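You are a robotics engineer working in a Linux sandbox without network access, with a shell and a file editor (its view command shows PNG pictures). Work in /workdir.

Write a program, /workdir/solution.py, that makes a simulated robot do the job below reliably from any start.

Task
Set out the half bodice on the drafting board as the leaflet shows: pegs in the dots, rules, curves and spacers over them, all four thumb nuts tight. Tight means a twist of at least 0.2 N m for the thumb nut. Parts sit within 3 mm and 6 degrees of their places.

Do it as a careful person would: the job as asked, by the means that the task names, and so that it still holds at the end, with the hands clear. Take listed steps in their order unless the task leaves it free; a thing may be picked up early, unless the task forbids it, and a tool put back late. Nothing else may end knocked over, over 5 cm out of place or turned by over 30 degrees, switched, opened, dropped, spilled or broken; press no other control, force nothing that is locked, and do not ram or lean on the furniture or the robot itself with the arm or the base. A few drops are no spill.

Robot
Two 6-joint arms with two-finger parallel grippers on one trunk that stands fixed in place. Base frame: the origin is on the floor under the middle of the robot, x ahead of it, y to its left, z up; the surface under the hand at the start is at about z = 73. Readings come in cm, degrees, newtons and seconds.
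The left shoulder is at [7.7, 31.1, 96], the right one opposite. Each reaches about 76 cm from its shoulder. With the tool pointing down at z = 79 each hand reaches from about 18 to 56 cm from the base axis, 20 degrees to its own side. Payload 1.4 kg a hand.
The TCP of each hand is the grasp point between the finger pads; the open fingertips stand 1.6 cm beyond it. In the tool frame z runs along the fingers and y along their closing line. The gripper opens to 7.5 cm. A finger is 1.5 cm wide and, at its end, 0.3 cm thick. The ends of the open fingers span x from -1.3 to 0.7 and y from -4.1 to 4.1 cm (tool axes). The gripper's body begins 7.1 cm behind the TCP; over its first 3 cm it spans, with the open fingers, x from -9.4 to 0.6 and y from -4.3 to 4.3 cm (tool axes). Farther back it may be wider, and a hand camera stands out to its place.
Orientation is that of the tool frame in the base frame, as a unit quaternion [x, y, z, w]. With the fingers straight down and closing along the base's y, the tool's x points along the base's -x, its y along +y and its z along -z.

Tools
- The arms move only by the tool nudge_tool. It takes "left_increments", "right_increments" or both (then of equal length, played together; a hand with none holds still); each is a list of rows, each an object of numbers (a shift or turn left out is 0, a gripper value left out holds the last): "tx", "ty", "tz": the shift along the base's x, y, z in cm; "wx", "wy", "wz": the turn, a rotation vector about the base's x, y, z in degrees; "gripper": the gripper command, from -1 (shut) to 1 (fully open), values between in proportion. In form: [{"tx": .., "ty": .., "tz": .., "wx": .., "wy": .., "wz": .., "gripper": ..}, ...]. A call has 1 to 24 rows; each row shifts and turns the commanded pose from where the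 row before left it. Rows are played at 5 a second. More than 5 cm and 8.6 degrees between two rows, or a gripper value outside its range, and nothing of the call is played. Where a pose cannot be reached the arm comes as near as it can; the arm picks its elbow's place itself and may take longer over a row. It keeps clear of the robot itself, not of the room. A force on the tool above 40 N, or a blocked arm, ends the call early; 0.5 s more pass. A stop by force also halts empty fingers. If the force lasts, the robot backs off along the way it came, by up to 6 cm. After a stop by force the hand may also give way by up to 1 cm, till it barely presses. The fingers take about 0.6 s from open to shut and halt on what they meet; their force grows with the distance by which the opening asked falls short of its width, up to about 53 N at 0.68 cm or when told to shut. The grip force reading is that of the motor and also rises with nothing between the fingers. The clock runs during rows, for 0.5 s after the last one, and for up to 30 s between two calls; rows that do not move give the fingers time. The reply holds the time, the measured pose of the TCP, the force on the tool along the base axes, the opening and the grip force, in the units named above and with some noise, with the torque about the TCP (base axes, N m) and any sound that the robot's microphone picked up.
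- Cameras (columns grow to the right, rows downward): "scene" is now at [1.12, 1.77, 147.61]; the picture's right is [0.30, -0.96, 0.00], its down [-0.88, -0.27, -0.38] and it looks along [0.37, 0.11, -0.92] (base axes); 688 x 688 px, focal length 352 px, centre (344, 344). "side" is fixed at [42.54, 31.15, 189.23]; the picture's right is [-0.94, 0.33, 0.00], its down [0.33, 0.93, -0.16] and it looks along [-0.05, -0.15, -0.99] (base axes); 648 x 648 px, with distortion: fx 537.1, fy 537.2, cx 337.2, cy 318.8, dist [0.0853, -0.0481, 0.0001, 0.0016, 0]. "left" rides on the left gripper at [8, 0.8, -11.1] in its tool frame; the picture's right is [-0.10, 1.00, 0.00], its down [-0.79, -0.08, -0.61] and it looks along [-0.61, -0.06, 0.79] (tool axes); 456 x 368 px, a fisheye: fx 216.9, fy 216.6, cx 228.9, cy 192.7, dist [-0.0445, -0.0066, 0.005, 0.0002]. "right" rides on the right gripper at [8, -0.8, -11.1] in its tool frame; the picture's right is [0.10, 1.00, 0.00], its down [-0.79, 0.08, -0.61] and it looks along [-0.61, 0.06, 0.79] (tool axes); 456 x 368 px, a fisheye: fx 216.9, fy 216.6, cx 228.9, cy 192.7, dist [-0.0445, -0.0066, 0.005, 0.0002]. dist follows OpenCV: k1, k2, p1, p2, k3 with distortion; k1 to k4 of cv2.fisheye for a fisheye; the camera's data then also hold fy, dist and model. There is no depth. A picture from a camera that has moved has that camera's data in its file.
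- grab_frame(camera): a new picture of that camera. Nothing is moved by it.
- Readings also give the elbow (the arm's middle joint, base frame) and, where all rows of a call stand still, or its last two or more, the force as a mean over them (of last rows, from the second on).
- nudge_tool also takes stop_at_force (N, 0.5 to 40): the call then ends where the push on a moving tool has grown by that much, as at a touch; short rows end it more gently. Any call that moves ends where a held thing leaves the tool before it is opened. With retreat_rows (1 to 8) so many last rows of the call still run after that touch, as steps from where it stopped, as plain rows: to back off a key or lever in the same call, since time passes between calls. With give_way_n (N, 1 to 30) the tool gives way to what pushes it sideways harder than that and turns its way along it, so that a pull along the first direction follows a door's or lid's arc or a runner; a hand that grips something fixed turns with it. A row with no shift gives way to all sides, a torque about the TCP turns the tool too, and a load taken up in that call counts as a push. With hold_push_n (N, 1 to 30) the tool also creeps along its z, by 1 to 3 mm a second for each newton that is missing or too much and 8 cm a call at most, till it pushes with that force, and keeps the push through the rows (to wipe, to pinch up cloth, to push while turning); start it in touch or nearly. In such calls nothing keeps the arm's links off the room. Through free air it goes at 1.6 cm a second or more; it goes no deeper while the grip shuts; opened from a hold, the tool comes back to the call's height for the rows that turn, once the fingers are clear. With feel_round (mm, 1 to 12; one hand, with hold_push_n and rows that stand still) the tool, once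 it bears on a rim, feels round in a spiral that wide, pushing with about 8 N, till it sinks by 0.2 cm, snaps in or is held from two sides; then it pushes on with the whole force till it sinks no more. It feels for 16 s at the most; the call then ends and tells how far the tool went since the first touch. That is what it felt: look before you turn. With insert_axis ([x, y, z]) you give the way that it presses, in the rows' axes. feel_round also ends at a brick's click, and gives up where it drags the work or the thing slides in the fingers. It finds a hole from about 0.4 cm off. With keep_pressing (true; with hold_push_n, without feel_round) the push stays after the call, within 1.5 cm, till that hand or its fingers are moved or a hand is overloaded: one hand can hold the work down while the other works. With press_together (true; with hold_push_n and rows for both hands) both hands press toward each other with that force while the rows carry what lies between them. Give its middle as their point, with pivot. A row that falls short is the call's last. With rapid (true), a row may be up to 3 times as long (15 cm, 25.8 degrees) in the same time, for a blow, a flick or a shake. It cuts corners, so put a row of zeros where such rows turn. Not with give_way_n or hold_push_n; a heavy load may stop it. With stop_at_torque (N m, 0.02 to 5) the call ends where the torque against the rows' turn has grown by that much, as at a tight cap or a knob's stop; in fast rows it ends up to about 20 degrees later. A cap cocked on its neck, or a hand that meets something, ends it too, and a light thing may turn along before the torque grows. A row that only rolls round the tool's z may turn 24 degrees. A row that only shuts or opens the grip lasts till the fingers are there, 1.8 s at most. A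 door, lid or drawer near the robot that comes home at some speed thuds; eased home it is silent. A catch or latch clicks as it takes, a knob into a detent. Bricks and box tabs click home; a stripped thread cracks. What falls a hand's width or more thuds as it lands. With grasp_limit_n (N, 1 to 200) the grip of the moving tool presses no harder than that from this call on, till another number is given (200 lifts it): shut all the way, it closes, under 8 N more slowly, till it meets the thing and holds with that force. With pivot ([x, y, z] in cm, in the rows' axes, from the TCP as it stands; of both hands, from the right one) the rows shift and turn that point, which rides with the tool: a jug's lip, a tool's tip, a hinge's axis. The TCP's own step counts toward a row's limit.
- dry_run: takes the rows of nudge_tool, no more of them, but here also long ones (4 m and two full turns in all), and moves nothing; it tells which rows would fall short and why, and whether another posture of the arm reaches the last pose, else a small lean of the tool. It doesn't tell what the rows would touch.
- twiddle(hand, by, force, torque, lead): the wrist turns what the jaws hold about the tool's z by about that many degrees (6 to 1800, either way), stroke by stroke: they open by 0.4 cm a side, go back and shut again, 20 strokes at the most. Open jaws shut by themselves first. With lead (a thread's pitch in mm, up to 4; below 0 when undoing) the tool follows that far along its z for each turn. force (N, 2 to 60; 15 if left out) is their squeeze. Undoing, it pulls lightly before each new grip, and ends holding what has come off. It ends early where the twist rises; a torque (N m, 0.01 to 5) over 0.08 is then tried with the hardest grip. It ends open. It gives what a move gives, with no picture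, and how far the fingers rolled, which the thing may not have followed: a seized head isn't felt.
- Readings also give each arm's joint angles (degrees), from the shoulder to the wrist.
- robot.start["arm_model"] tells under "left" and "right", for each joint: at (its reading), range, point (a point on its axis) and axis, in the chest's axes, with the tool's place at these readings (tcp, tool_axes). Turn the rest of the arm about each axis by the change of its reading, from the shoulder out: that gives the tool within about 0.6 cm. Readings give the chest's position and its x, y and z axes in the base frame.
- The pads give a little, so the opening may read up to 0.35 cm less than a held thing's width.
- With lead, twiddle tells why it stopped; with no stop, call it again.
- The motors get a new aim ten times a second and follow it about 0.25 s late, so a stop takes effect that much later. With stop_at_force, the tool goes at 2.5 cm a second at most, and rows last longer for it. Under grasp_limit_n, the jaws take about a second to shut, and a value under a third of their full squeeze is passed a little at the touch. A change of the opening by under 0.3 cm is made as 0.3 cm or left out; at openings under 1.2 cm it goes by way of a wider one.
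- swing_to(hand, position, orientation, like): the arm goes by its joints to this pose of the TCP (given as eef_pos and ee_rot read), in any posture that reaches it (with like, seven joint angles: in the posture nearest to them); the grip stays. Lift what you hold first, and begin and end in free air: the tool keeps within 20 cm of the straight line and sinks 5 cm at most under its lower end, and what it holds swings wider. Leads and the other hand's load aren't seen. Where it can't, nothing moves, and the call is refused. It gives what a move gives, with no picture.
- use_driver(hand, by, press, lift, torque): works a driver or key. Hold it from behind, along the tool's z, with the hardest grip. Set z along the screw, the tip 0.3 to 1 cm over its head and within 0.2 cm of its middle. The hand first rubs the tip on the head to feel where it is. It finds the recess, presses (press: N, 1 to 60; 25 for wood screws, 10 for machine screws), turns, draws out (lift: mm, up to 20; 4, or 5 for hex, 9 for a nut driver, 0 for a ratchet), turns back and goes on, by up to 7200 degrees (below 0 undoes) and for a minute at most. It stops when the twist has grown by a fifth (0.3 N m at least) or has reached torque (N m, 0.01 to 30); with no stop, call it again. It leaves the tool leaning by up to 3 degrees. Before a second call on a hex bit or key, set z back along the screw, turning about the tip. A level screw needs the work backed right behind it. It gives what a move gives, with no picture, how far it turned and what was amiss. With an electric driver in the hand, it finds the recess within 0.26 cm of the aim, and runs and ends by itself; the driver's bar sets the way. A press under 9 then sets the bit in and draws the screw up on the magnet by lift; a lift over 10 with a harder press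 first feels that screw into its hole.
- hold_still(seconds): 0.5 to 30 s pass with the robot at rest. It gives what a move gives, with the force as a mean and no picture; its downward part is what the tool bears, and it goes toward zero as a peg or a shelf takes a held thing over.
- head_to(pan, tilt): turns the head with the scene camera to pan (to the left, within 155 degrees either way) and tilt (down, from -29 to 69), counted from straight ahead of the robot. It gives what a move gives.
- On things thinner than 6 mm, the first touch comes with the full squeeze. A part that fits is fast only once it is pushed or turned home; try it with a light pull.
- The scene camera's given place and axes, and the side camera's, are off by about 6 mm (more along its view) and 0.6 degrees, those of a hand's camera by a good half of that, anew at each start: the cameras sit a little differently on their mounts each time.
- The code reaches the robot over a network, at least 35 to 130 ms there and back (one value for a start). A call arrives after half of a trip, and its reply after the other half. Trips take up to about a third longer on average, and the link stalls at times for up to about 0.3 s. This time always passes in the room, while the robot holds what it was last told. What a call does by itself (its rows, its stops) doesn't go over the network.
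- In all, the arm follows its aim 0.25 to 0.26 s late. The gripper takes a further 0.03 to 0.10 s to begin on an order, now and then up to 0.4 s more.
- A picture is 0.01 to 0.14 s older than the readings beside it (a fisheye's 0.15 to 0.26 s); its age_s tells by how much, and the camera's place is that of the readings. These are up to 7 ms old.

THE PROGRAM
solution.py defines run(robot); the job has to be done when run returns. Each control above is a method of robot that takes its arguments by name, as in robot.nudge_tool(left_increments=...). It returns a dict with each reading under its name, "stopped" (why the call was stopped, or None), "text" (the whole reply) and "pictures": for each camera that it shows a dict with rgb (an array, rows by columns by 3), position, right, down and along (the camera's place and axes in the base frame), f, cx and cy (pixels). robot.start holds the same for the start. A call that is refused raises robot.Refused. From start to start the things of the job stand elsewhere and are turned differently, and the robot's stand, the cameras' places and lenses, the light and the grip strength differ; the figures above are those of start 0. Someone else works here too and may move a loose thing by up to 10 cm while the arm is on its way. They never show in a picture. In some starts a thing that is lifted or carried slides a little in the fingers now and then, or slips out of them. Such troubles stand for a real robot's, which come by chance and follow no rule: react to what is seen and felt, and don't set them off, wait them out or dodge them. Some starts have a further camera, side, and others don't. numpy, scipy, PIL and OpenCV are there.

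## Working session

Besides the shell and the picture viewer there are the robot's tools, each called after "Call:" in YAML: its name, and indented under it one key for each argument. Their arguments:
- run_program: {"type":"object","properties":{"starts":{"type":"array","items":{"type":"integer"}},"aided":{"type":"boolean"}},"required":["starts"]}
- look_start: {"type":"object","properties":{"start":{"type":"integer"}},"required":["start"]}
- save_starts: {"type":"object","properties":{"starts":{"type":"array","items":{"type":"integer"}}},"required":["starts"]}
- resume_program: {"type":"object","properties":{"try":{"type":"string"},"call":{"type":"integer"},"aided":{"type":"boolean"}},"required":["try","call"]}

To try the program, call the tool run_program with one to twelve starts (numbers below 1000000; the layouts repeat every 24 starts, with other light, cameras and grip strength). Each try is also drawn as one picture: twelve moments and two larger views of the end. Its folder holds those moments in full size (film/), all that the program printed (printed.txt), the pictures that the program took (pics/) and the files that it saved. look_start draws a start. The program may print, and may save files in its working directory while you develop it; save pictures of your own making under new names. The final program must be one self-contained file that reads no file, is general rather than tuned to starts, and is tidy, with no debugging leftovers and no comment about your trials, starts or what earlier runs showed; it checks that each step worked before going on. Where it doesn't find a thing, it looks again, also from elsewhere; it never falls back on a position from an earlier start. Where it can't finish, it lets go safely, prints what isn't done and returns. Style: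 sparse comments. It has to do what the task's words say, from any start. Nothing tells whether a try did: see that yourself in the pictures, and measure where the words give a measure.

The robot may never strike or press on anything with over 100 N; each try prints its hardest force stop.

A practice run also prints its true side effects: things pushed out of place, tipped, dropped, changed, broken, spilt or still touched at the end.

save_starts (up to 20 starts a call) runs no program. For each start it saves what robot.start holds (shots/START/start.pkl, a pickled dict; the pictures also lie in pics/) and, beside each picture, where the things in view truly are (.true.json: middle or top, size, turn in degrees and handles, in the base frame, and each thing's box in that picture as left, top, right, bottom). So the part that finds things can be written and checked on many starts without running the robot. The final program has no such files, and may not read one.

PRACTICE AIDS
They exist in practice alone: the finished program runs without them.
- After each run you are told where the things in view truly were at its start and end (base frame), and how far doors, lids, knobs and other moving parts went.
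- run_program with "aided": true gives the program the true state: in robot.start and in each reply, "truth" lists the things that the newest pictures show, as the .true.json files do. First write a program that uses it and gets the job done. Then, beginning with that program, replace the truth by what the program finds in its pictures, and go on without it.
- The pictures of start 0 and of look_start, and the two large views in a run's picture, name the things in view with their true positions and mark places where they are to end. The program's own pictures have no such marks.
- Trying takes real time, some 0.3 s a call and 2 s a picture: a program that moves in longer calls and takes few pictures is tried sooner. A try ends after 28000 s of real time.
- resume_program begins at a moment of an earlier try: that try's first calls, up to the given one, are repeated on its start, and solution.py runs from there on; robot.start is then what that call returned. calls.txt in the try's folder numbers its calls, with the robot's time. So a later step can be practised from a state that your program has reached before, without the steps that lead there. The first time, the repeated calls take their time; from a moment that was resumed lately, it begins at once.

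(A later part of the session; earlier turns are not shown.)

Call:
run_program:
  starts: [0,1,4,5,6,7]
  aided: true

```text
start 0: the program ran to its end; ended at 1100 s after 535 calls; force stops 0; side effects: none; picture: runs/041_start0/film.png
truly, at the start (base frame, cm): drafting board middle [31.7, 17.3, 75.9], turned -93.0 degrees; brass peg middle [52.7, 38.1, 75.8], turned 99.0 degrees; brass peg middle [53.3, 34.2, 75.8], turned 99.0 degrees; brass peg middle [53.9, 30.2, 75.8], turned 99.0 degrees; brass peg middle [54.5, 26.3, 75.8], turned 99.0 degrees; brass peg middle [55.1, 22.3, 75.8], turned 99.0 degrees; blue centre line rule middle [34.4, 45.2, 73.4], turned -3.0 degrees; red armhole line rule middle [27.7, 58.7, 73.4], turned -7.0 degrees; green side seam rule middle [27.6, -11.7, 73.4], turned -6.0 degrees; yellow chest line rule middle [29.1, 51.3, 73.4], turned 178.0 degrees; orange waist line rule middle [42.0, 66.0, 73.4], turned 8.0 degrees; purple neckline curve middle [21.8, -23.1, 73.4], turned -95.0 degrees; teal shoulder rule middle [45.5, -26.1, 73.4], turned -92.0 degrees; pink armhole curve middle [34.3, -23.6, 73.4], turned -97.0 degrees; black spacer middle [56.1, 1.0, 73.4], turned 151.0 degrees; black spacer middle [58.7, -17.0, 73.4], turned 103.0 degrees
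truly, at the end (base frame, cm): drafting board middle [31.7, 17.3, 75.9], turned -93.0 degrees; brass peg middle [44.3, 29.4, 76.0], turned 59.0 degrees; brass peg middle [56.7, 35.1, 73.4], turned 100.0 degrees; brass peg middle [43.6, 14.2, 76.0], turned -3.0 degrees; brass peg middle [54.3, 26.1, 75.8], turned 101.0 degrees; brass peg middle [55.1, 22.2, 75.8], turned 101.0 degrees; blue centre line rule middle [34.4, 45.2, 73.4], turned -3.0 degrees; red armhole line rule middle [27.7, 58.7, 73.4], turned -7.0 degrees; green side seam rule middle [20.4, 6.4, 75.6], turned -84.0 degrees; yellow chest line rule middle [29.1, 51.3, 73.4], turned 178.0 degrees; orange waist line rule middle [42.0, 66.0, 73.4], turned 8.0 degrees; purple neckline curve middle [21.8, -23.1, 73.4], turned -95.0 degrees; teal shoulder rule middle [45.5, -26.1, 73.4], turned -92.0 degrees; pink armhole curve middle [34.3, -23.6, 73.4], turned -97.0 degrees; black spacer middle [35.7, 37.4, 75.6], turned -70.0 degrees; black spacer middle [58.7, -17.0, 73.4], turned 103.0 degrees
Trying again for the peg at the neck point: dropped.
Trying again for the peg at the chest point: dropped.
Trying again for the green part: dropped.
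Trying again for the spacer at the nape point: dropped.
Trying again for the spacer at the nape point: the spacer is not where it was.
Trying again for the thumb nut at the waist point: dropped.
Trying again for the thumb nut at the side point: dropped.

start 1: the program ran to its end; ended at 796 s after 399 calls; force stops 0; side effects: none; picture: runs/041_start1/film.png
truly, at the start (base frame, cm): drafting board middle [37.1, 5.7, 75.9], turned -89.0 degrees; brass peg middle [57.1, 29.6, 75.8], turned 106.0 degrees; brass peg middle [58.2, 25.7, 75.8], turned 106.0 degrees; brass peg middle [59.3, 21.9, 75.8], turned 106.0 degrees; brass peg middle [60.5, 18.1, 75.8], turned 106.0 degrees; brass peg middle [61.6, 14.2, 75.8], turned 106.0 degrees; blue centre line rule middle [43.6, 35.9, 73.4], turned -3.0 degrees; red armhole line rule middle [36.4, 47.8, 73.4], turned 1.0 degrees; green side seam rule middle [32.0, -22.9, 73.4], turned -4.0 degrees; yellow chest line rule middle [43.2, 42.4, 73.4], turned -177.0 degrees; orange waist line rule middle [39.8, 59.7, 73.4], turned -21.0 degrees; purple neckline curve middle [28.4, -33.3, 73.4], turned -90.0 degrees; teal shoulder rule middle [51.4, -26.7, 73.4], turned 84.0 degrees; pink armhole curve middle [47.1, -42.6, 73.4], turned 126.0 degrees; black spacer middle [56.1, -12.1, 73.4], turned -28.0 degrees; black spacer middle [56.2, 3.5, 73.4], turned 136.0 degrees
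truly, at the end (base frame, cm): drafting board middle [37.1, 5.7, 75.9], turned -89.0 degrees; brass peg middle [49.0, 18.5, 76.0], turned 79.0 degrees; brass peg middle [49.2, 3.3, 76.0], turned 75.0 degrees; brass peg middle [58.7, 22.0, 75.8], turned 109.0 degrees; brass peg middle [60.1, 18.2, 75.8], turned 109.0 degrees; brass peg middle [61.4, 14.4, 75.8], turned 109.0 degrees; blue centre line rule middle [43.6, 35.9, 73.4], turned -3.0 degrees; red armhole line rule middle [36.4, 47.8, 73.4], turned 1.0 degrees; green side seam rule middle [26.3, -5.9, 75.6], turned 99.0 degrees; yellow chest line rule middle [43.2, 42.4, 73.4], turned -177.0 degrees; orange waist line rule middle [39.8, 59.7, 73.4], turned -21.0 degrees; purple neckline curve middle [28.4, -33.3, 73.4], turned -90.0 degrees; teal shoulder rule middle [51.4, -26.7, 73.4], turned 84.0 degrees; pink armhole curve middle [47.1, -42.6, 73.4], turned 126.0 degrees; black spacer middle [56.1, -12.1, 73.4], turned -28.0 degrees; black spacer middle [40.1, 26.1, 75.6], turned 156.0 degrees
Trying again for the peg at the neck point: dropped.
Trying again for the green part: dropped.
Trying again for the thumb nut at the waist point: dropped.
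Trying again for the thumb nut at the side point: dropped.

start 4: the program ran to its end; ended at 1037 s after 513 calls; force stops 0; side effects: none; picture: runs/041_start4/film.png
truly, at the start (base frame, cm): drafting board middle [37.3, 11.6, 75.9], turned -88.0 degrees; brass peg middle [57.6, 35.5, 75.8], turned 90.0 degrees; brass peg middle [57.6, 31.5, 75.8], turned 90.0 degrees; brass peg middle [57.6, 27.5, 75.8], turned 90.0 degrees; brass peg middle [57.6, 23.5, 75.8], turned 90.0 degrees; brass peg middle [57.6, 19.5, 75.8], turned 90.0 degrees; blue centre line rule middle [39.2, 40.8, 73.4], turned 1.0 degrees; red armhole line rule middle [32.4, 53.5, 73.4], turned -2.0 degrees; green side seam rule middle [32.0, -18.2, 73.4], turned 0.0 degrees; yellow chest line rule middle [46.0, 47.1, 73.4], turned -180.0 degrees; orange waist line rule middle [47.9, 60.1, 73.4], turned 175.0 degrees; purple neckline curve middle [29.1, -30.0, 73.4], turned -75.0 degrees; teal shoulder rule middle [59.7, -26.8, 73.4], turned -47.0 degrees; pink armhole curve middle [41.4, -31.1, 73.4], turned -89.0 degrees; black spacer middle [59.1, -1.4, 73.4], turned 41.0 degrees; black spacer middle [57.8, 10.4, 73.4], turned 124.0 degrees
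truly, at the end (base frame, cm): drafting board middle [37.3, 11.6, 75.9], turned -88.0 degrees; brass peg middle [54.2, 21.9, 75.3], turned 76.0 degrees; brass peg middle [48.8, 24.8, 76.0], turned 78.0 degrees; brass peg middle [61.4, 27.8, 73.4], turned 86.0 degrees; brass peg middle [49.4, 9.6, 76.0], turned 82.0 degrees; brass peg middle [56.8, 19.5, 75.8], turned 93.0 degrees; blue centre line rule middle [39.2, 40.8, 73.4], turned 1.0 degrees; red armhole line rule middle [32.4, 53.5, 73.4], turned -2.0 degrees; green side seam rule middle [27.0, -0.4, 75.6], turned 100.0 degrees; yellow chest line rule middle [46.0, 47.1, 73.4], turned -180.0 degrees; orange waist line rule middle [47.9, 60.1, 73.4], turned 175.0 degrees; purple neckline curve middle [29.1, -30.0, 73.4], turned -75.0 degrees; teal shoulder rule middle [59.7, -26.8, 73.4], turned -47.0 degrees; pink armhole curve middle [41.4, -31.1, 73.4], turned -89.0 degrees; black spacer middle [59.1, -1.4, 73.4], turned 41.0 degrees; black spacer middle [39.5, 32.0, 75.6], turned 174.0 degrees
Trying again for the peg at the neck point: dropped.
Trying again for the peg at the chest point: dropped.
Trying again for the green part: dropped.
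Trying again for the spacer at the nape point: dropped.
Trying again for the spacer at the nape point: the spacer is not where it was.
Trying again for the thumb nut at the waist point: dropped.
Trying again for the thumb nut at the side point: dropped.

start 5: the program ran to its end; ended at 1262 s after 659 calls; force stops 0; side effects: none; picture: runs/041_start5/film.png
truly, at the start (base frame, cm): drafting board middle [33.5, 17.0, 75.9], turned -90.0 degrees; brass peg middle [56.0, 33.8, 75.8], turned 91.0 degrees; brass peg middle [56.0, 29.8, 75.8], turned 91.0 degrees; brass peg middle [56.1, 25.8, 75.8], turned 91.0 degrees; brass peg middle [56.1, 21.8, 75.8], turned 91.0 degrees; brass peg middle [56.2, 17.8, 75.8], turned 91.0 degrees; blue centre line rule middle [39.7, 46.0, 73.4], turned 0.0 degrees; red armhole line rule middle [33.0, 56.9, 73.4], turned 1.0 degrees; green side seam rule middle [29.8, -11.9, 73.4], turned -6.0 degrees; yellow chest line rule middle [41.5, 51.7, 73.4], turned -179.0 degrees; orange waist line rule middle [32.5, 67.1, 73.4], turned 151.0 degrees; purple neckline curve middle [22.3, -21.9, 73.4], turned -84.0 degrees; teal shoulder rule middle [47.2, -16.9, 73.4], turned 69.0 degrees; pink armhole curve middle [37.9, -27.2, 73.4], turned -87.0 degrees; black spacer middle [53.6, 1.5, 73.4], turned 74.0 degrees; black spacer middle [53.2, 6.8, 73.4], turned 4.0 degrees
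truly, at the end (base frame, cm): drafting board middle [33.5, 17.0, 75.9], turned -90.0 degrees; brass peg middle [45.5, 29.7, 76.0], turned -176.0 degrees; brass peg middle [52.7, 24.6, 75.3], turned 116.0 degrees; brass peg middle [60.9, 24.0, 73.4], turned 141.0 degrees; brass peg middle [45.6, 14.4, 76.0], turned -24.0 degrees; brass peg middle [56.0, 17.8, 75.8], turned 99.0 degrees; blue centre line rule middle [39.7, 46.0, 73.4], turned 0.0 degrees; red armhole line rule middle [33.0, 56.9, 73.4], turned 1.0 degrees; green side seam rule middle [22.7, 5.5, 75.6], turned -82.0 degrees; yellow chest line rule middle [41.5, 51.7, 73.4], turned -179.0 degrees; orange waist line rule middle [32.5, 67.1, 73.4], turned 151.0 degrees; purple neckline curve middle [22.3, -21.9, 73.4], turned -84.0 degrees; teal shoulder rule middle [47.2, -16.9, 73.4], turned 69.0 degrees; pink armhole curve middle [37.9, -27.2, 73.4], turned -87.0 degrees; black spacer middle [36.8, 37.3, 75.6], turned 117.0 degrees; black spacer middle [50.2, 18.5, 73.4], turned 16.0 degrees
Trying again for the peg at the neck point: dropped.
Trying again for the peg at the chest point: dropped.
Trying again for the green part: dropped.
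Trying again for the spacer at the nape point: dropped.
Trying again for the spacer at the nape point: the spacer is not where it was.
Trying again for the spacer at the nape point: the spacer is not where it was.
Trying again for the thumb nut at the waist point: dropped.
Trying again for the thumb nut at the waist point: the nut slipped out of the fingers.
Trying again for the thumb nut at the side point: dropped.

start 6: the program ran to its end; ended at 1168 s after 623 calls; force stops 0; side effects: none; picture: runs/041_start6/film.png
truly, at the start (base frame, cm): drafting board middle [37.7, 13.1, 75.9], turned -90.0 degrees; brass peg middle [58.3, 33.6, 75.8], turned 85.0 degrees; brass peg middle [57.9, 29.6, 75.8], turned 85.0 degrees; brass peg middle [57.6, 25.6, 75.8], turned 85.0 degrees; brass peg middle [57.3, 21.6, 75.8], turned 85.0 degrees; brass peg middle [57.0, 17.6, 75.8], turned 85.0 degrees; blue centre line rule middle [46.0, 40.5, 73.4], turned 1.0 degrees; red armhole line rule middle [45.9, 51.3, 73.4], turned -4.0 degrees; green side seam rule middle [33.9, -17.4, 73.4], turned 6.0 degrees; yellow chest line rule middle [34.7, 46.1, 73.4], turned -179.0 degrees; orange waist line rule middle [39.2, 59.4, 73.4], turned -15.0 degrees; purple neckline curve middle [29.3, -31.0, 73.4], turned -165.0 degrees; teal shoulder rule middle [53.9, -19.9, 73.4], turned -110.0 degrees; pink armhole curve middle [43.4, -38.2, 73.4], turned 113.0 degrees; black spacer middle [63.1, 8.4, 73.4], turned -83.0 degrees; black spacer middle [55.8, 12.3, 73.4], turned -14.0 degrees
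truly, at the end (base frame, cm): drafting board middle [37.7, 13.1, 75.9], turned -90.0 degrees; brass peg middle [57.3, 33.7, 75.8], turned 85.0 degrees; brass peg middle [50.8, 25.8, 75.6], turned 91.0 degrees; brass peg middle [53.5, 22.9, 75.3], turned 75.0 degrees; brass peg middle [49.8, 10.5, 76.0], turned 80.0 degrees; brass peg middle [56.0, 17.7, 75.8], turned 86.0 degrees; blue centre line rule middle [46.0, 40.5, 73.4], turned 1.0 degrees; red armhole line rule middle [45.9, 51.3, 73.4], turned -4.0 degrees; green side seam rule middle [26.8, 1.7, 75.6], turned 98.0 degrees; yellow chest line rule middle [34.7, 46.1, 73.4], turned -179.0 degrees; orange waist line rule middle [39.2, 59.4, 73.4], turned -15.0 degrees; purple neckline curve middle [29.3, -31.0, 73.4], turned -165.0 degrees; teal shoulder rule middle [53.9, -19.9, 73.4], turned -110.0 degrees; pink armhole curve middle [43.4, -38.2, 73.4], turned 113.0 degrees; black spacer middle [63.1, 8.4, 73.4], turned -83.0 degrees; black spacer middle [41.1, 33.4, 75.6], turned 14.0 degrees
Trying again for the peg at the neck point: dropped.
Trying again for the peg at the chest point: dropped.
Trying again for the green part: dropped.
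Trying again for the spacer at the nape point: dropped.
Trying again for the spacer at the nape point: the spacer is not where it was.
Trying again for the thumb nut at the waist point: dropped.
Trying again for the thumb nut at the side point: dropped.

start 7: the program ran to its end; ended at 1055 s after 517 calls; force stops 0; side effects: none; picture: runs/041_start7/film.png
truly, at the start (base frame, cm): drafting board middle [33.7, 22.0, 75.9], turned -91.0 degrees; brass peg middle [55.3, 43.4, 75.8], turned 91.0 degrees; brass peg middle [55.3, 39.4, 75.8], turned 91.0 degrees; brass peg middle [55.4, 35.4, 75.8], turned 91.0 degrees; brass peg middle [55.5, 31.4, 75.8], turned 91.0 degrees; brass peg middle [55.6, 27.4, 75.8], turned 91.0 degrees; blue centre line rule middle [50.4, 49.7, 73.4], turned 0.0 degrees; red armhole line rule middle [40.3, 62.2, 73.4], turned 7.0 degrees; green side seam rule middle [29.3, -5.8, 73.4], turned -2.0 degrees; yellow chest line rule middle [34.9, 55.6, 73.4], turned 179.0 degrees; orange waist line rule middle [43.0, 72.0, 73.4], turned -21.0 degrees; purple neckline curve middle [25.2, -15.0, 73.4], turned -81.0 degrees; teal shoulder rule middle [48.2, -20.2, 73.4], turned -156.0 degrees; pink armhole curve middle [64.1, -21.1, 73.4], turned 172.0 degrees; black spacer middle [52.7, 17.9, 73.4], turned -78.0 degrees; black spacer middle [53.0, 1.6, 73.4], turned -167.0 degrees
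truly, at the end (base frame, cm): drafting board middle [33.7, 22.0, 75.9], turned -91.0 degrees; brass peg middle [55.5, 43.5, 75.8], turned 88.0 degrees; brass peg middle [55.3, 39.5, 75.8], turned 88.0 degrees; brass peg middle [51.1, 35.1, 73.4], turned 100.0 degrees; brass peg middle [45.9, 34.5, 76.0], turned -179.0 degrees; brass peg middle [48.4, 21.5, 77.5], turned 103.0 degrees; blue centre line rule middle [50.4, 49.7, 73.4], turned 0.0 degrees; red armhole line rule middle [40.3, 62.2, 73.4], turned 7.0 degrees; green side seam rule middle [22.7, 10.6, 75.6], turned -83.0 degrees; yellow chest line rule middle [34.9, 55.6, 73.4], turned 179.0 degrees; orange waist line rule middle [43.0, 72.0, 73.4], turned -21.0 degrees; purple neckline curve middle [25.2, -15.0, 73.4], turned -81.0 degrees; teal shoulder rule middle [48.2, -20.2, 73.4], turned -156.0 degrees; pink armhole curve middle [64.1, -21.1, 73.4], turned 172.0 degrees; black spacer middle [51.5, 17.5, 74.0], turned -75.0 degrees; black spacer middle [53.0, 1.6, 73.4], turned -167.0 degrees
Trying again for the peg at the neck point: dropped.
Trying again for the green part: dropped.
Trying again for the spacer at the nape point: dropped.
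Trying again for the thumb nut at the waist point: dropped.
Trying again for the thumb nut at the waist point: the nut is not where it was.
Trying again for the thumb nut at the side point: the nut slipped out of the fingers.
Trying again for the thumb nut at the side point: the right arm was stopped on its way: None.
Trying again for the thumb nut at the side point: the nut does not lie in its place.
```

```bash
cd /workdir && for s in 0 1 4; do echo "== $s"; grep -E "DROP|FOUND|TRUTH|PLAN|TROUBLE|SET|SKIP|NUTOK|FAILED|EXC|hull|cpu|MISSED" runs/041_start$s/notes.txt | awk '/FOUND/{f=1;print;next} /TRUTH/{if(f)print;f=0;next} {f=0;print}' | cut -c1-210; done
```

```text
== 0
c122 t282 w139 PLAN the peg at the neck point left seat 1.17 tilt 10.00 10.00 0.00 0.00 [ 10.  57.  69.  48. -10. -47.] [ -2.  40. 102.  29.  -2.   2.]
c138 t314 w155 DROP peg 0.70 [43.82 29.04 80.37]
c138 t314 w155 TROUBLE dropped
c153 t352 w173 hull 0.77 [47.02 31.84 77.6 ] [0. 0. 1.]
c153 t352 w173 FOUND peg [46.97 31.82 77.5 ] 75.20 lean 0.00 yaw -166.58
c153 t352 w173 TRUTH peg [([46.8, 31.7, 77.5], 65.0, 0), ([53.0, 34.1, 75.8], 100.0, 0), ([53.7, 30.2, 75.8], 100.0, 0), ([54.4, 26.2, 75.8], 100.0, 0), ([55.1, 22.3, 75.8], 100.0, 0)]
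c153 t352 w173 PLAN the peg at the neck point left seat 0.62 tilt 0.00 0.00 0.00 0.00 [ 1. 52. 77. 53. -2. -0.] [-2. 48. 87. 46. -2.  2.]
c174 t383 w189 SET 0
c174 t383 w189 PLAN the peg at the chest point left seat 1.21 tilt 0.00 0.00 0.00 0.00 [  9.  61.  63.  57.  -2. -69.] [-24.  53.  77.  50.  -2.   1.]
c188 t406 w201 DROP peg 0.00 [52.7  33.8  80.37]
c188 t406 w201 TROUBLE dropped
c203 t441 w218 hull 0.66 [56.1 35.  74.6] [-0.81 -0.08  0.59]
c203 t441 w218 FOUND peg [56.34 34.92 74.43] 73.33 lean 61.29 yaw -169.31
c203 t441 w218 TRUTH peg [([44.3, 29.4, 76.0], 59.0, 0), ([56.3, 35.0, 74.3], 107.0, 118), ([53.5, 30.1, 75.8], 101.0, 0), ([54.3, 26.2, 75.8], 101.0, 0), ([55.1, 22.3, 75.8], 101.0, 0)]
c203 t441 w218 PLAN the peg at the chest point left seat 1.26 tilt 0.00 0.00 0.00 0.00 [  5.  60.  64.  56.  -2. -73.] [-24.  53.  77.  50.  -2.   1.]
c247 t505 w260 SET 1
c247 t505 w260 PLAN the green part left seat 9.23 tilt 10.00 10.00 0.00 7.00 [-58.  65.  57.  52.  -9. -50.] [-60.  30. 118.  27.   9.  25.]
c260 t528 w271 DROP green 0.30 [23.11 -2.85 79.87]
c260 t528 w271 TROUBLE dropped
c277 t573 w292 FOUND green [ 24.67 -12.5   73.4 ] 73.00 lean 0.00 yaw 149.36
c277 t573 w292 TRUTH green [([24.5, -12.6, 73.4], -22.0, 0)]
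c277 t573 w292 PLAN the green part left seat 13.73 tilt 10.00 10.00 0.00 7.00 [-61.  70.  46.  56.  -7. -37.] [-61.  33. 113.  28.   9.  24.]
c341 t687 w359 SET 5
c341 t687 w360 PLAN the spacer at the nape point left seat 5.95 tilt 35.00 35.00 0.00 0.00 [-31.  61.  70.  14.  -2.   1.] [ 14.  15. 151. -21.   2.   8.]
c355 t711 w372 DROP spacer 0.30 [50.51 19.06 79.24]
c355 t711 w372 TROUBLE dropped
c372 t752 w393 FOUND spacer [51.95 18.23 73.4 ] 73.00 lean 0.00 yaw -149.81
c372 t752 w393 TRUTH spacer []
c372 t752 w393 FOUND spacer [53.39 21.13 74.16] 73.93 lean 55.45 yaw 13.55
c372 t752 w393 TRUTH spacer []
c372 t752 w393 FOUND spacer [44.38 29.56 76.29] 76.29 lean 89.04 yaw -7.30
c372 t752 w393 TRUTH spacer []
c372 t752 w393 FOUND spacer [43.89 14.48 76.31] 76.28 lean 86.15 yaw -122.14
c372 t752 w393 TRUTH spacer []
c372 t752 w393 FOUND spacer [53.52 14.45 74.12] 74.10 lean 88.22 yaw 87.17
c372 t752 w393 TRUTH spacer []
c372 t752 w393 PLAN the spacer at the nape point left relay 4.68 tilt 42.96 -28.00 89.04 160.00 [ -0.  25. 141. -28.   3.   7.] [  4.  44. 108.  56.   8. -19.]
c375 t760 w396 TROUBLE the spacer is not where it was
c390 t798 w415 FOUND spacer [51.85 17.96 73.4 ] 73.00 lean 0.00 yaw 53.07
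c390 t798 w415 TRUTH spacer []
c390 t798 w415 FOUND spacer [44.5  29.61 76.29] 76.28 lean 88.13 yaw -4.82
c390 t798 w415 TRUTH spacer []
c390 t798 w415 FOUND spacer [51.35 31.36 74.14] 73.93 lean 57.19 yaw 7.52
c390 t798 w415 TRUTH spacer []
c390 t798 w415 FOUND spacer [35.89 37.71 76.29] 76.28 lean 89.11 yaw -156.20
c390 t798 w415 TRUTH spacer []
c390 t798 w415 FOUND spacer [50.44 36.31 74.14] 73.96 lean 63.34 yaw 10.48
c390 t798 w415 TRUTH spacer []
c390 t798 w415 FOUND spacer [53.5  21.18 74.14] 73.95 lean 61.25 yaw 11.28
c390 t798 w415 TRUTH spacer []
c390 t798 w415 FOUND spacer [50.56 30.8  75.93] 75.74 lean 60.77 yaw 11.61
c390 t798 w415 TRUTH spacer []
c390 t798 w415 PLAN the spacer at the nape point left seat 1.22 tilt 10.00 10.00 0.00 0.00 [-17.  59.  69.  46.   6.  51.] [ 12.  27. 124.  20.  -1.   7.]
c418 t846 w445 SET 8
c418 t846 w446 PLAN the thumb nut at the waist point right seat 2.37 tilt -0.00 0.00 0.00 0.00 [23. 57. 75. 49. -3.  1.] [ 37.  61.  57.  63.  -3. -30.]
c434 t879 w460 DROP nut 0.00 [ 43.92 -13.32  80.61]
c434 t879 w460 TROUBLE dropped
c450 t918 w478 FOUND nut [55.22 -5.48 73.95] 73.00 lean 0.00 yaw 22.41
c450 t918 w478 TRUTH nut []
c450 t918 w478 FOUND nut [ 43.96 -13.25  73.56] 74.51 lean 180.00 yaw -142.43
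c450 t918 w478 TRUTH nut []
c450 t918 w479 PLAN the thumb nut at the waist point left seat 7.51 tilt 10.00 10.00 0.00 0.00 [-22.  69.  49.  56.   6.  50.] [-42.  63.  52.  57.  -6. -28.]
c474 t971 w504 NUTOK 16 
c476 t974 w506 PLAN the thumb nut at the side point right relay 9.86 tilt 28.00 28.00 0.00 0.00 [26. 60. 70. 23. -1.  2.] [ 47.  30. 122.   1.  -3.  -1.]
c491 t1009 w519 DROP nut 0.00 [54.6  -5.76 79.89]
c491 t1009 w519 TROUBLE dropped
c507 t1048 w537 FOUND nut [67.97 -7.16 73.95] 73.00 lean 0.00 yaw -9.61
c507 t1048 w537 TRUTH nut []
c507 t1048 w537 FOUND nut [54.4  -5.9  73.95] 73.00 lean 0.00 yaw 112.07
c507 t1048 w537 TRUTH nut []
c507 t1048 w537 FOUND nut [ 43.58 -13.18  73.47] 74.42 lean 180.00 yaw 45.73
c507 t1048 w537 TRUTH nut []
c507 t1048 w538 PLAN the thumb nut at the side point right seat 8.87 tilt -10.00 -10.00 0.00 0.00 [ 18.  72.  47.  59. -12. 105.] [56. 40. 99. 51. -6. 13.]
c530 t1089 w560 NUTOK 17 
c535 t1100 w565 cpu 52.78
== 1
c114 t257 w126 PLAN the peg at the neck point left seat 2.03 tilt 20.00 20.00 0.00 0.00 [-1. 56. 71. 34. -0. -1.] [-15.  44.  95.  23.   2.   4.]
c130 t288 w140 DROP peg 0.30 [51.96 22.9  79.51]
c130 t288 w140 TROUBLE dropped
c145 t327 w158 hull 0.76 [54.36 26.3  75.4 ] [0. 0. 1.]
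c145 t327 w158 FOUND peg [54.42 26.25 75.3 ] 73.00 lean 0.00 yaw -104.88
c145 t327 w158 TRUTH peg [([54.3, 25.9, 75.3], 103.0, 0), ([57.9, 25.7, 75.8], 107.0, 0), ([59.1, 21.9, 75.8], 108.0, 0), ([60.3, 18.1, 75.8], 108.0, 0), ([61.5, 14.2, 75.8], 108.0, 0)]
c145 t327 w158 PLAN the peg at the neck point left seat 2.01 tilt 20.00 20.00 0.00 0.00 [-5. 52. 81. 28. -0. -0.] [-15.  44.  95.  23.   2.   4.]
c179 t374 w187 SET 0
c179 t374 w187 PLAN the peg at the chest point left seat 2.11 tilt 20.00 20.00 0.00 0.00 [-5. 60. 65. 37. -2. -5.] [-32.  56.  71.  34.  -1.  -3.]
c195 t400 w200 DROP peg 1.00 [49.18  3.53 80.36]
c198 t402 w201 SET 1
c198 t402 w201 PLAN the green part right seat 0.63 tilt -0.00 0.00 0.00 0.00 [ 14.  33. 123.  25.   2.  17.] [ 57.  34. 112.  34.   2. -43.]
c214 t436 w214 DROP green 0.00 [ 32.02 -22.98  81.26]
c214 t436 w214 TROUBLE dropped
c229 t475 w235 FOUND green [ 31.95 -23.01  73.4 ] 73.00 lean 0.00 yaw 168.08
c229 t475 w235 TRUTH green [([31.7, -23.1, 73.4], -4.0, 0)]
c229 t475 w235 PLAN the green part right seat 0.64 tilt 0.00 0.00 0.00 0.00 [ 13.  32. 124.  25.   2.  17.] [ 57.  34. 112.  34.   2. -43.]
c268 t539 w273 SET 5
c268 t539 w274 PLAN the spacer at the nape point left seat 4.23 tilt 28.00 28.00 0.00 0.00 [-28.  66.  59.  29.   1.   2.] [ -6.  23. 135.  -4.   1.   2.]
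c284 t579 w290 DROP spacer 1.00 [40.36 26.26 81.27]
c287 t582 w292 SET 8
c287 t582 w293 PLAN the thumb nut at the waist point right seat 2.82 tilt -0.00 0.00 0.00 0.00 [ 2. 51. 88. 42.  2.  1.] [ 23.  63.  54.  64.   2. -27.]
c304 t617 w307 DROP nut 0.15 [ 46.75 -23.42  80.74]
c304 t617 w307 TROUBLE dropped
c319 t651 w323 FOUND nut [ 45.99 -25.98  73.95] 73.00 lean 0.00 yaw 34.97
c319 t651 w323 TRUTH nut []
c319 t651 w324 PLAN the thumb nut at the waist point right seat 2.85 tilt 0.00 0.00 0.00 0.00 [ 7. 53. 82. 45.  2.  1.] [ 23.  63.  54.  64.   2. -27.]
c341 t686 w341 NUTOK 16 
c342 t687 w343 PLAN the thumb nut at the side point right relay 8.60 tilt 28.00 28.00 0.00 0.00 [ 2. 60. 71. 21.  3.  1.] [ 38.  28. 125.  -1.   1.  -2.]
c355 t709 w355 DROP nut 0.70 [41.01 -9.16 80.33]
c355 t709 w355 TROUBLE dropped
c370 t745 w373 FOUND nut [ 44.33 -10.9   76.15] 75.20 lean 0.00 yaw 53.48
c370 t745 w373 TRUTH nut []
c370 t745 w374 PLAN the thumb nut at the side point right seat 1.63 tilt 0.00 0.00 0.00 0.00 [27. 57. 70. 54.  2.  3.] [ 41.  24. 124.  32.   2. -25.]
c395 t785 w402 NUTOK 17 
c399 t796 w406 cpu 36.77
== 4
c121 t270 w135 PLAN the peg at the neck point left seat 2.03 tilt 20.00 20.00 0.00 0.00 [-2. 57. 69. 34.  1. -1.] [ -6.  41. 100.  20.   2.   2.]
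c136 t299 w148 DROP peg 0.00 [57.38 27.85 80.53]
c136 t299 w148 TROUBLE dropped
c151 t334 w165 hull 0.82 [61.18 28.05 74.4 ] [-0.81  0.08  0.59]
c151 t334 w165 FOUND peg [61.34 28.07 74.26] 73.08 lean 59.03 yaw 173.69
c151 t334 w165 TRUTH peg [([57.5, 35.5, 75.8], 90.0, 0), ([57.5, 31.5, 75.8], 90.0, 0), ([61.1, 27.8, 74.3], 95.0, 118), ([57.5, 23.5, 75.8], 90.0, 0), ([57.5, 19.5, 75.8], 90.0, 0)]
c151 t334 w166 PLAN the peg at the neck point left seat 2.04 tilt 20.00 20.00 0.00 0.00 [ 2. 57. 69. 34.  2.  4.] [ -6.  41. 100.  20.   2.   2.]
c175 t369 w186 SET 0
c175 t369 w186 PLAN the peg at the chest point left seat 2.07 tilt 20.00 20.00 0.00 0.00 [ 6. 59. 67. 36.  0. -2.] [-25.  50.  83.  28.  -1.  -6.]
c190 t393 w199 DROP peg 0.50 [52.9  18.35 79.98]
c190 t393 w199 TROUBLE dropped
c205 t432 w217 hull 0.77 [54.3  22.15 75.4 ] [0. 0. 1.]
c205 t432 w217 FOUND peg [54.36 22.06 75.3 ] 73.00 lean 0.00 yaw 134.28
c205 t432 w217 TRUTH peg [([54.2, 21.9, 75.3], 76.0, 0), ([48.8, 24.8, 76.0], 81.0, 0), ([61.4, 27.8, 73.4], 86.0, 90), ([57.0, 23.5, 75.8], 94.0, 0), ([57.3, 19.5, 75.8], 94.0, 0)]
c205 t432 w217 PLAN the peg at the chest point left seat 2.05 tilt 20.00 20.00 0.00 0.00 [-7. 56. 72. 33. -1. -5.] [-25.  50.  83.  28.  -1.  -6.]
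c231 t470 w242 SET 1
c231 t470 w242 PLAN the green part right seat 0.72 tilt 0.00 0.00 0.00 0.00 [ 20.  37. 115.  33.   0.  21.] [ 57.  43.  96.  46.   0. -42.]
c246 t503 w255 DROP green 0.00 [ 32.39 -18.17  81.13]
c246 t503 w255 TROUBLE dropped
c261 t542 w274 FOUND green [ 32.35 -18.31  73.4 ] 73.00 lean 0.00 yaw 173.94
c261 t542 w274 TRUTH green [([32.1, -18.3, 73.4], 2.0, 0)]
c261 t542 w274 PLAN the green part right seat 0.71 tilt 0.00 0.00 0.00 0.00 [ 20.  37. 115.  33.   0.  19.] [ 57.  43.  96.  46.   0. -42.]
c302 t611 w316 SET 5
c302 t611 w316 PLAN the spacer at the nape point left seat 3.79 tilt 28.00 28.00 0.00 0.00 [-20.  62.  66.  25.   1.   1.] [  4.  22. 136.  -5.   2.   3.]
c321 t654 w335 DROP spacer 0.70 [42.96 29.87 80.68]
c321 t654 w335 TROUBLE dropped
c336 t691 w353 FOUND spacer [46.1  27.58 75.6 ] 75.20 lean 0.00 yaw -127.44
c336 t691 w353 TRUTH spacer [([59.1, -1.4, 73.4], 41.0, 0), ([46.0, 27.4, 75.6], 140.0, 0)]
c336 t691 w353 FOUND spacer [55.03 23.91 73.92] 73.68 lean 52.25 yaw 2.00
c336 t691 w353 TRUTH spacer [([59.1, -1.4, 73.4], 41.0, 0), ([46.0, 27.4, 75.6], 140.0, 0)]
c336 t691 w353 FOUND spacer [48.81 25.12 76.33] 76.28 lean 82.98 yaw 177.89
c336 t691 w353 TRUTH spacer [([59.1, -1.4, 73.4], 41.0, 0), ([46.0, 27.4, 75.6], 140.0, 0)]
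c336 t691 w353 FOUND spacer [54.94 20.72 74.15] 73.96 lean 61.25 yaw 1.77
c336 t691 w353 TRUTH spacer [([59.1, -1.4, 73.4], 41.0, 0), ([46.0, 27.4, 75.6], 140.0, 0)]
c336 t691 w353 PLAN the spacer at the nape point left relay 3.99 tilt 40.98 -22.00 82.98 20.00 [ -7.  32. 127. -18.  -2.  -2.] [-13.  48.  96.  59.  -4.  15.]
c339 t698 w356 TROUBLE the spacer is not where it was
c354 t735 w377 FOUND spacer [46.08 27.59 75.6 ] 75.20 lean 0.00 yaw 57.97
c354 t735 w377 TRUTH spacer [([59.1, -1.4, 73.4], 41.0, 0), ([46.0, 27.4, 75.6], 140.0, 0)]
c354 t735 w377 FOUND spacer [54.95 19.4  74.12] 73.94 lean 63.12 yaw 2.45
c354 t735 w377 TRUTH spacer [([59.1, -1.4, 73.4], 41.0, 0), ([46.0, 27.4, 75.6], 140.0, 0)]
c354 t735 w377 FOUND spacer [54.76 23.86 74.12] 73.94 lean 63.38 yaw 2.03
c354 t735 w377 TRUTH spacer [([59.1, -1.4, 73.4], 41.0, 0), ([46.0, 27.4, 75.6], 140.0, 0)]
c354 t735 w377 FOUND spacer [39.86 31.55 76.28] 76.25 lean 86.33 yaw 22.49
c354 t735 w377 TRUTH spacer [([59.1, -1.4, 73.4], 41.0, 0), ([46.0, 27.4, 75.6], 140.0, 0)]
c354 t735 w377 FOUND spacer [48.85 24.81 76.29] 76.28 lean 88.36 yaw 176.27
c354 t735 w377 TRUTH spacer [([59.1, -1.4, 73.4], 41.0, 0), ([46.0, 27.4, 75.6], 140.0, 0)]
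c354 t735 w378 PLAN the spacer at the nape point left seat 0.60 tilt 0.00 0.00 0.00 0.00 [-5. 52. 80. 50.  1. 19.] [  5.  40. 102.  39.   1.  -6.]
c382 t780 w408 SET 8
c382 t780 w409 PLAN the thumb nut at the waist point right seat 8.56 tilt 10.00 10.00 0.00 0.00 [16. 71. 46. 58. -1. -2.] [ 26.  66.  47.  63.  -5. -28.]
c405 t822 w428 DROP nut 0.30 [51.21 -9.59 78.98]
c405 t822 w428 TROUBLE dropped
c422 t864 w447 FOUND nut [61.69 -9.11 73.95] 73.00 lean 0.00 yaw 77.00
c422 t864 w447 TRUTH nut []
c422 t864 w447 FOUND nut [ 51.84 -13.77  73.95] 73.00 lean 0.00 yaw 99.16
c422 t864 w447 TRUTH nut []
c422 t864 w448 PLAN the thumb nut at the waist point right seat 7.50 tilt 10.00 10.00 0.00 0.00 [ 20.  66.  55.  60.  -9. -67.] [ 26.  66.  47.  63.  -5. -28.]
c447 t905 w468 NUTOK 16 
c449 t908 w470 PLAN the thumb nut at the side point right relay 10.65 tilt 35.00 35.00 0.00 0.00 [20. 69. 54. 26.  2.  5.] [ 41.  29. 129.  -8.  -1.   0.]
c464 t935 w482 DROP nut 0.30 [48.79 -5.29 78.96]
c464 t935 w482 TROUBLE dropped
c481 t978 w501 FOUND nut [ 52.04 -13.66  73.95] 73.00 lean 0.00 yaw 95.03
c481 t978 w501 TRUTH nut []
c481 t978 w501 FOUND nut [52.81 -5.69 76.15] 75.20 lean 0.00 yaw 125.71
c481 t978 w501 TRUTH nut []
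c481 t978 w502 PLAN the thumb nut at the side point right seat 3.29 tilt 0.00 0.00 0.00 0.00 [ 14.  65.  59.  61.   0. 101.] [ 44.  33. 110.  42.   0. -27.]
c508 t1026 w528 NUTOK 17 
c513 t1037 w532 cpu 50.80
```

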